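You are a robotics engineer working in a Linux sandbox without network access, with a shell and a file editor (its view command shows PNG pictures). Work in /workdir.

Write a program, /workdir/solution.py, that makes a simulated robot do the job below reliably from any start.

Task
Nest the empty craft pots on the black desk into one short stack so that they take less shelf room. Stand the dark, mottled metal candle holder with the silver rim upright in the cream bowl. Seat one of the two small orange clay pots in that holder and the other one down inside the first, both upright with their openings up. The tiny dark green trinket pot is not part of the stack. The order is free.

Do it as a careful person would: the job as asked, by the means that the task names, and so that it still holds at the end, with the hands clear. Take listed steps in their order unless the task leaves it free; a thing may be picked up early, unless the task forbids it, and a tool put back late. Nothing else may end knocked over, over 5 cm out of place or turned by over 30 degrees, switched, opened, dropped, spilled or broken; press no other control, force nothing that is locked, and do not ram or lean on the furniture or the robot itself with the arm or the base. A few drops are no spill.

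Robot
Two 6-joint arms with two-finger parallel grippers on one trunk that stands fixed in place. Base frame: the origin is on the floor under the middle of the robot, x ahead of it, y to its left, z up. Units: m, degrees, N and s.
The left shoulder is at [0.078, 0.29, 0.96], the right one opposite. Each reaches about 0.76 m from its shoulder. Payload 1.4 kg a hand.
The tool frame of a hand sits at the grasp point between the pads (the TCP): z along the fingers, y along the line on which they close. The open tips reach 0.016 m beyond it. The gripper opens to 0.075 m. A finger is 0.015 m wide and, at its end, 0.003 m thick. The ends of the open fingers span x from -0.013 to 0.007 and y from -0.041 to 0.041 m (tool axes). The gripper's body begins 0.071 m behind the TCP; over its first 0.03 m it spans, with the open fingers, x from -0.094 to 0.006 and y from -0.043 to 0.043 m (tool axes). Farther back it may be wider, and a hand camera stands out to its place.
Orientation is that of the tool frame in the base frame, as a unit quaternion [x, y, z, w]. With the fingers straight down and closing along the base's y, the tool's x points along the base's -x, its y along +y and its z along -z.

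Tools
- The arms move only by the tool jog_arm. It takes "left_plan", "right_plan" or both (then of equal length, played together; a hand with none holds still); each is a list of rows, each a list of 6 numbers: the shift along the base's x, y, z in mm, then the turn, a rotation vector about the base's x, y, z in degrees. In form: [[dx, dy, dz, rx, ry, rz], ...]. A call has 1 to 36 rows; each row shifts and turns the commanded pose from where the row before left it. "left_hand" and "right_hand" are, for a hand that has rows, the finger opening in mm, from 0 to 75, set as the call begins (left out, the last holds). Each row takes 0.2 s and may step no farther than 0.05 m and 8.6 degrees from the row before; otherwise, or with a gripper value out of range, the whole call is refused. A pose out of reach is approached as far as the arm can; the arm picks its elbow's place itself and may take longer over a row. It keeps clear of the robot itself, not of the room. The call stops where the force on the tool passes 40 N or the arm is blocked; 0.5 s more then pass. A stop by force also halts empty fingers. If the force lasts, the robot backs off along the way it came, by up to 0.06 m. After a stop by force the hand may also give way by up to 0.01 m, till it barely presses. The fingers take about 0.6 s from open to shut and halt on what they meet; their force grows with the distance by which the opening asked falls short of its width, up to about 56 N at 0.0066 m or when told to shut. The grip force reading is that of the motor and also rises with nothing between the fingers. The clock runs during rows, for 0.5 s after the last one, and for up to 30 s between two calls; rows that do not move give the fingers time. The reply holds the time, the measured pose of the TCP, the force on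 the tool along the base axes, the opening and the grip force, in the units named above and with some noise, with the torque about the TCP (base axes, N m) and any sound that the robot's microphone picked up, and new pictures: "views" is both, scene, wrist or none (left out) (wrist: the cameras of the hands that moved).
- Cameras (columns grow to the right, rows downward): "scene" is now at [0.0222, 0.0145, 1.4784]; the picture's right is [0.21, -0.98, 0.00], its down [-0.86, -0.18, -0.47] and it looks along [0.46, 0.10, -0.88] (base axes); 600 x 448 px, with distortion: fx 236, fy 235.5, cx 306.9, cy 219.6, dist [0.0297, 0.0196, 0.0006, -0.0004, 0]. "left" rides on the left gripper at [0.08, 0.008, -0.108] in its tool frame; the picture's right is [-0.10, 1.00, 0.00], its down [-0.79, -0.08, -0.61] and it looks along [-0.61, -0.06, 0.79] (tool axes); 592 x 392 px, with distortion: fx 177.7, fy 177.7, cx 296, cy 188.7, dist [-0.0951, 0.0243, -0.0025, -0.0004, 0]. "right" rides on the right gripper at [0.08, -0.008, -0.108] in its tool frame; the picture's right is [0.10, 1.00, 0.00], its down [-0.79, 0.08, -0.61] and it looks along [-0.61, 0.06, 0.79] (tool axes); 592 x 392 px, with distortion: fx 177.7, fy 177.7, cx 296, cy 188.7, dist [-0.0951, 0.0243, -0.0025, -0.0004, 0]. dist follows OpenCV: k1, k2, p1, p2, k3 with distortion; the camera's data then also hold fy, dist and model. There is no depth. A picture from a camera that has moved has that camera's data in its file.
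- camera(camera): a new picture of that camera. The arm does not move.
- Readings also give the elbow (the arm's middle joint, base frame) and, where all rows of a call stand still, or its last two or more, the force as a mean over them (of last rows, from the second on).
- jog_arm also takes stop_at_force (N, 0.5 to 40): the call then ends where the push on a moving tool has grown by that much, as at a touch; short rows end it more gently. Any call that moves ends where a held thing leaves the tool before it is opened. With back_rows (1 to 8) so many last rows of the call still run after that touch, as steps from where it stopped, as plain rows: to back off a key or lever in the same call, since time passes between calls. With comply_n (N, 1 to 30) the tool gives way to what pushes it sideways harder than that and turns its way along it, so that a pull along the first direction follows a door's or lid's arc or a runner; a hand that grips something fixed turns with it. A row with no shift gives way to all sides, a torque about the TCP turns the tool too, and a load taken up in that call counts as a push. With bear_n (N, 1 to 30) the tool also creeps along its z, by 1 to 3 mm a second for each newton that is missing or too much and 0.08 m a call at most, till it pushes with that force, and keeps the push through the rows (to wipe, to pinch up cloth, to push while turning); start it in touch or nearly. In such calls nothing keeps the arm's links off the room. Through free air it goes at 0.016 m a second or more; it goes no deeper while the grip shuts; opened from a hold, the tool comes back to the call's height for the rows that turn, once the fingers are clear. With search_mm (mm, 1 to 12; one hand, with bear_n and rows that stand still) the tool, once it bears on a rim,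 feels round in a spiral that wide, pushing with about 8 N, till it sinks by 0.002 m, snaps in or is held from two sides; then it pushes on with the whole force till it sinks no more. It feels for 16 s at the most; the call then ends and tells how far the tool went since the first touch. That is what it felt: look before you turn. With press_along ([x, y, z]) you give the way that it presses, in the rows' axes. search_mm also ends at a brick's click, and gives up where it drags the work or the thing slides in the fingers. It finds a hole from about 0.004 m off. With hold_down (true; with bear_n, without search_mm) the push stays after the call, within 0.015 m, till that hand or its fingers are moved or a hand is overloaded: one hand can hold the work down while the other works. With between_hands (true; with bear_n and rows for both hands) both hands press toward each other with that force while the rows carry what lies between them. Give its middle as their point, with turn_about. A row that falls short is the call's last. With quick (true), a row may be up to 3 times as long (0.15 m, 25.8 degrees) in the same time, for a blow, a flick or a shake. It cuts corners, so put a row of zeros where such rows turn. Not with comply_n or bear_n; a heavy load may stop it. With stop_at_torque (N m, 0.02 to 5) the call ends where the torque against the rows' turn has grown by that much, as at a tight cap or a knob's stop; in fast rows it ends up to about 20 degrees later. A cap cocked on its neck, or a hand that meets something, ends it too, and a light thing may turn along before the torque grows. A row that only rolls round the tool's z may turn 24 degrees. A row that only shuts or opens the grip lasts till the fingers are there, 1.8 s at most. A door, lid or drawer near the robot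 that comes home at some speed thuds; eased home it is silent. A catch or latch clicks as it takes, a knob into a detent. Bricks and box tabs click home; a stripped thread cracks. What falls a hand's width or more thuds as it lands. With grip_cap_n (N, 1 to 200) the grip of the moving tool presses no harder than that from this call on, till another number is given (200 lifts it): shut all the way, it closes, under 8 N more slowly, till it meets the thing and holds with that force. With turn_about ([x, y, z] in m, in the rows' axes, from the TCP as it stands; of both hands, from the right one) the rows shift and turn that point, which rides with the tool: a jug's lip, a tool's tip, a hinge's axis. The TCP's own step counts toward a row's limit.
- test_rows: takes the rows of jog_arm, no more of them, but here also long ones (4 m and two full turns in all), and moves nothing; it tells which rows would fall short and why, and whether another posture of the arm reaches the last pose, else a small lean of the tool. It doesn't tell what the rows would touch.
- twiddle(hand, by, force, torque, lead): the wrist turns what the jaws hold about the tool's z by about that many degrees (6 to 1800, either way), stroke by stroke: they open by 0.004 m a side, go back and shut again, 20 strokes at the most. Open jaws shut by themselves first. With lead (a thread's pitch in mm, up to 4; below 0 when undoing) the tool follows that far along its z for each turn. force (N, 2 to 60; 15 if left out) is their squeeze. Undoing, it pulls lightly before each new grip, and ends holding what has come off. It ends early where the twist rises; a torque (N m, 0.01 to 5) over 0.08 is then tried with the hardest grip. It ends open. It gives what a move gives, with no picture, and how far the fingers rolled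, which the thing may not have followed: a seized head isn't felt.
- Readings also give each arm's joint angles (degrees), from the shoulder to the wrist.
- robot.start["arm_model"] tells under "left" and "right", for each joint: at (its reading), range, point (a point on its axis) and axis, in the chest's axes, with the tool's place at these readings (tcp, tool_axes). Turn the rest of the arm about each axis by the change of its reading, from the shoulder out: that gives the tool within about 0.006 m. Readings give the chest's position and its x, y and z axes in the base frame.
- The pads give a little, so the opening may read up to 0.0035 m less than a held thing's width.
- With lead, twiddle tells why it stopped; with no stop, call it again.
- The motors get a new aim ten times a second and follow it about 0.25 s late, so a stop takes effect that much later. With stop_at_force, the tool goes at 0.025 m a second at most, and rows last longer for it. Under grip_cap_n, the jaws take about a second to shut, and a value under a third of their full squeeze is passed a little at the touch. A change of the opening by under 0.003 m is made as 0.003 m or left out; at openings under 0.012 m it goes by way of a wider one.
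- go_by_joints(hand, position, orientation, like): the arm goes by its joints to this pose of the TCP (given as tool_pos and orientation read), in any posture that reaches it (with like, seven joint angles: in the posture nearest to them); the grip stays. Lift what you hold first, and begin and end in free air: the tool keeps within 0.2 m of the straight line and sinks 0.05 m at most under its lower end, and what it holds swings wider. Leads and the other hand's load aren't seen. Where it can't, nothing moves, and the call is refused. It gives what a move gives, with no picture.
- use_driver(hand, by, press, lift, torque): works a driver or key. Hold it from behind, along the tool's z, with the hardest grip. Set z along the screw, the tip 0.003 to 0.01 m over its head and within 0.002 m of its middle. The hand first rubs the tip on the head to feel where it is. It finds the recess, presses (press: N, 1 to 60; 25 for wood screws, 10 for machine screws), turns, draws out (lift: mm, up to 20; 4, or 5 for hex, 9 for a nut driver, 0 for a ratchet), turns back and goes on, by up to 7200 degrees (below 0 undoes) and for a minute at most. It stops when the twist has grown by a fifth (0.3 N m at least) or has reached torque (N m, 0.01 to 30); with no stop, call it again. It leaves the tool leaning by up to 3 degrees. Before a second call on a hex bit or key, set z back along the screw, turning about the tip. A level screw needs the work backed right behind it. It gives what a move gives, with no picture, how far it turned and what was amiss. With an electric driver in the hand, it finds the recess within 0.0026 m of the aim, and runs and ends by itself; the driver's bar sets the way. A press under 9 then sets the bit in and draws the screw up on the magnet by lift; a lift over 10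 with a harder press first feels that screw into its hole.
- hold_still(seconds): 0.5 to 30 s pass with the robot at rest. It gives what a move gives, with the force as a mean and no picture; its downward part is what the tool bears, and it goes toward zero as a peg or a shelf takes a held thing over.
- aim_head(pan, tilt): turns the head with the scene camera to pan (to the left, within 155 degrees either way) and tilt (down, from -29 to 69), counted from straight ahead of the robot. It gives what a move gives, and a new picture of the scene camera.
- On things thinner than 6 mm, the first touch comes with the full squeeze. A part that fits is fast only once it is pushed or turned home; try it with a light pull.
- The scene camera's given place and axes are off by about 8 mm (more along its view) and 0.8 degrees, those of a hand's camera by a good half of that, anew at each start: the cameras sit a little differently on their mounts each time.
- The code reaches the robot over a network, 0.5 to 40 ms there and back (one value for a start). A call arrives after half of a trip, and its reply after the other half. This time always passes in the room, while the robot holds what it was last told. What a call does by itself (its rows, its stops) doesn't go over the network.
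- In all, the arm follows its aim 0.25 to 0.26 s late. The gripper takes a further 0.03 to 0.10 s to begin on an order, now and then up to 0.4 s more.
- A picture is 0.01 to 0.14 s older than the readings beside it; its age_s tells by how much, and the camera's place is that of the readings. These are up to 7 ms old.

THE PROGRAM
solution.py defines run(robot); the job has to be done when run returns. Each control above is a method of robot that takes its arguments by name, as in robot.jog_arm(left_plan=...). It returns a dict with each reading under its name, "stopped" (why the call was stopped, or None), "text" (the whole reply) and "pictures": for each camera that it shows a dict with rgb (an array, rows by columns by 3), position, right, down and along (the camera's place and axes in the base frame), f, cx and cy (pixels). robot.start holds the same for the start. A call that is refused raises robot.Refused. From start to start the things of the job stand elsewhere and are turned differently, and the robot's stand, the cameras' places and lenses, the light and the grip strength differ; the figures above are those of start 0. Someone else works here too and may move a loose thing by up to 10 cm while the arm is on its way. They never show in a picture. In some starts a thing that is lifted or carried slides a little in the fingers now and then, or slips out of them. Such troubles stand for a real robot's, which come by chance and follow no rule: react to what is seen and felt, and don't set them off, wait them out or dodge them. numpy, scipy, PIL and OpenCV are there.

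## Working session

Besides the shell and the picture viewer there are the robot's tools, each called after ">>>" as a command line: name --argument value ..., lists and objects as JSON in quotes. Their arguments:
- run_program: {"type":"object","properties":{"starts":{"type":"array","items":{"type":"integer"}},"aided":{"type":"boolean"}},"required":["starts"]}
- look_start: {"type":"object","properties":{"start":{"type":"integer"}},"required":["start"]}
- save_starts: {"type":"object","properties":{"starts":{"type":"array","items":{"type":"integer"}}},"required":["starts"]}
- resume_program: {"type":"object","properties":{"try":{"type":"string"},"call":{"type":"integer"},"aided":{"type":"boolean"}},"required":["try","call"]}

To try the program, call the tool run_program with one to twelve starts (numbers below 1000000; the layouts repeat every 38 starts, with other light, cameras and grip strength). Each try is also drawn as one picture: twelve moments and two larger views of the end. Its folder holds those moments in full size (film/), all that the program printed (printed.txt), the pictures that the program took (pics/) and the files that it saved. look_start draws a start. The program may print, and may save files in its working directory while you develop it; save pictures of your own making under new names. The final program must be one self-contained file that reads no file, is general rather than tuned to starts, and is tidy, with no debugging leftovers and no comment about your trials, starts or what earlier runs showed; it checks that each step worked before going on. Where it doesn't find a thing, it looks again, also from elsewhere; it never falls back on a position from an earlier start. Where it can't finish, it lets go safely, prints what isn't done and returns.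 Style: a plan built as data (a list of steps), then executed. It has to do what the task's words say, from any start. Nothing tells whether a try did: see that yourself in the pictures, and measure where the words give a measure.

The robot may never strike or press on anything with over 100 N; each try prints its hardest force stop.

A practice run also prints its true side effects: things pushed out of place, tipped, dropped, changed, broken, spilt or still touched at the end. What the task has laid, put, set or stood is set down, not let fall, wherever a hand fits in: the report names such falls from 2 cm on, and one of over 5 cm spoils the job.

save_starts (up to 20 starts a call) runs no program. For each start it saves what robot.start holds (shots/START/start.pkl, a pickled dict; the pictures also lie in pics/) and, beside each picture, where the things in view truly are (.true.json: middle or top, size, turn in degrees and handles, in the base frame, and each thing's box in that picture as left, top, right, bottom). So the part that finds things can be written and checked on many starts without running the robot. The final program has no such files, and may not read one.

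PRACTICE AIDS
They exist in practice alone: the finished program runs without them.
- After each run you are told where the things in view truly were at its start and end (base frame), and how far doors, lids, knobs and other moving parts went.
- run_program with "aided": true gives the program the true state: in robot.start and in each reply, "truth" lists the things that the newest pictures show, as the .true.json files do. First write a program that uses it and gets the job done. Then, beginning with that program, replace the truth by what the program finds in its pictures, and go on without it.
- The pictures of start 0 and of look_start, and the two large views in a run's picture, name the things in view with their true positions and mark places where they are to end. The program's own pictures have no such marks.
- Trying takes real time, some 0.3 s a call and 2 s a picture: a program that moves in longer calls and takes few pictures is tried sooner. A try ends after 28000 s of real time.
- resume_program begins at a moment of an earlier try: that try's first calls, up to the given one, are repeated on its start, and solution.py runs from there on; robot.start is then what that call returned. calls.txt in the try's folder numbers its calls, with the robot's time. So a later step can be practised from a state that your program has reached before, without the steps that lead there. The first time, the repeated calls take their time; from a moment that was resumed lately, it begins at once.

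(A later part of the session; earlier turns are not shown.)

View /tmp/m354.png

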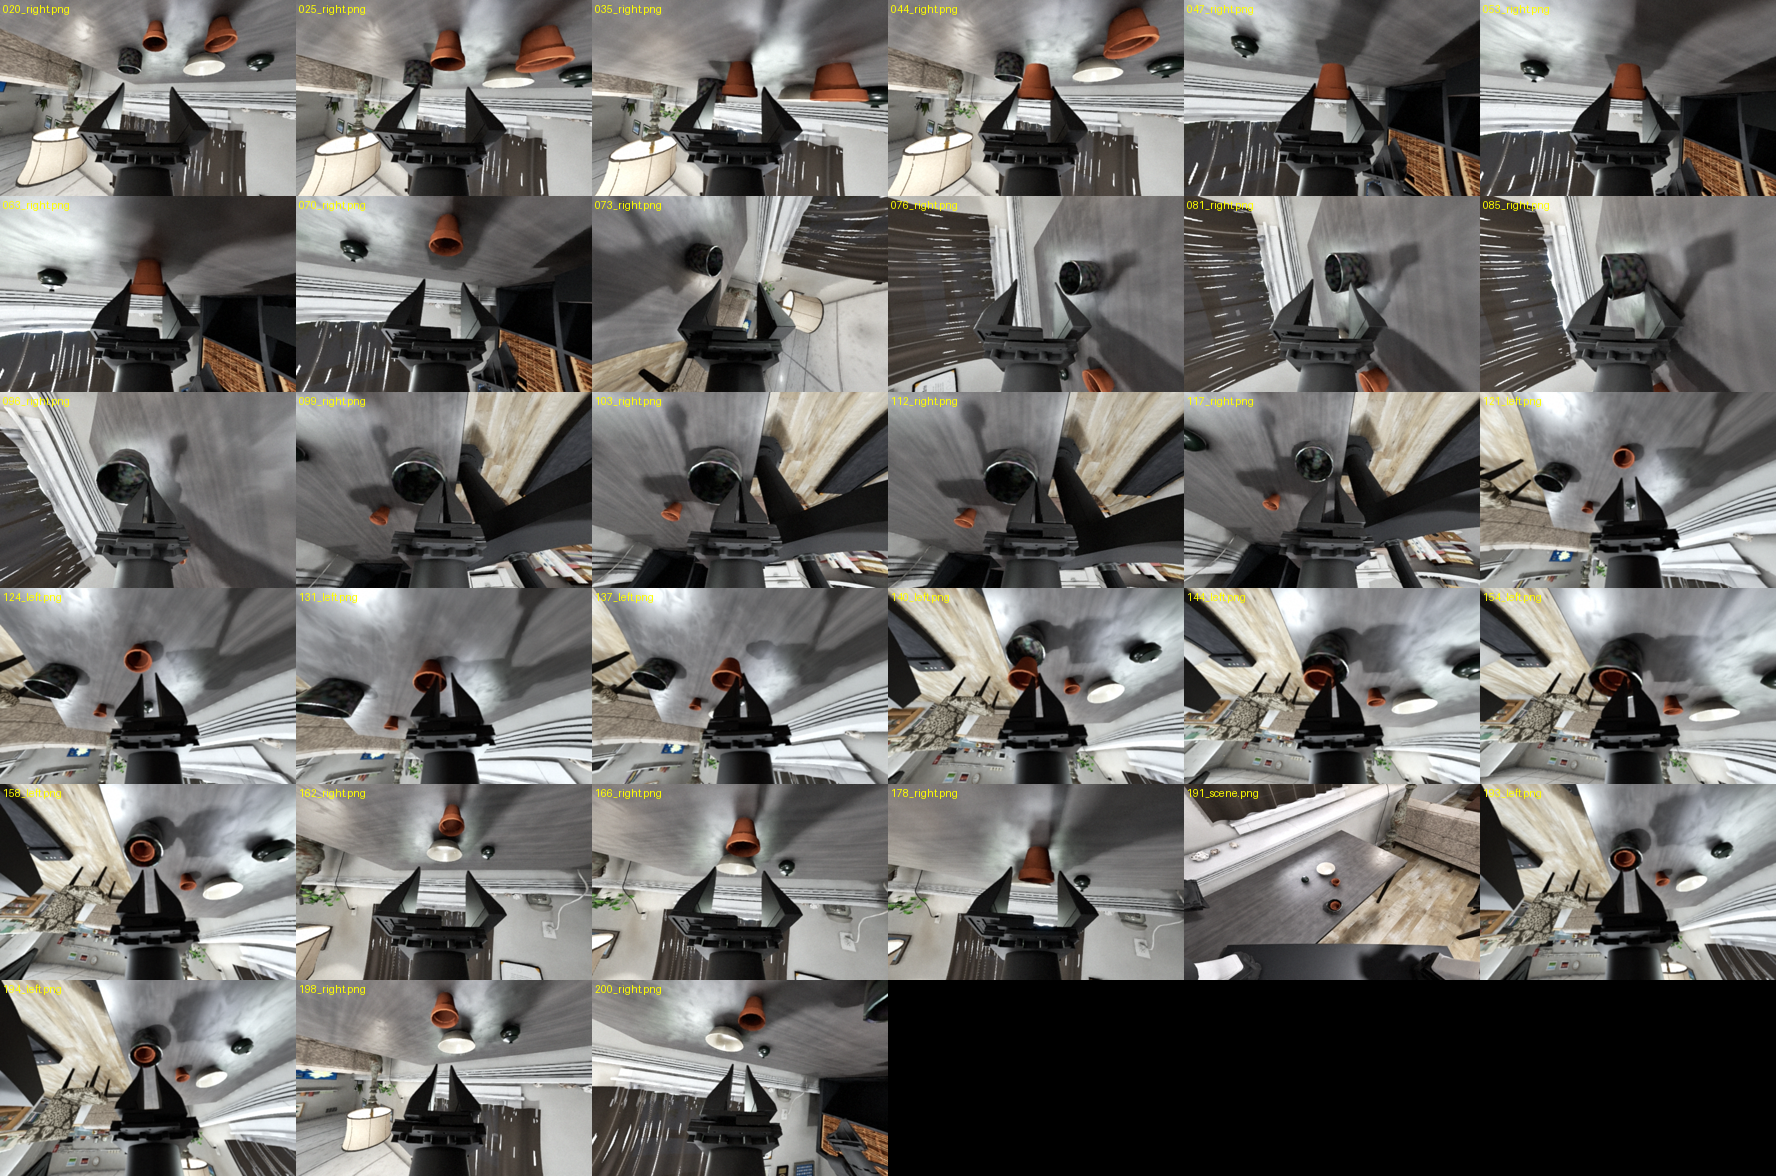

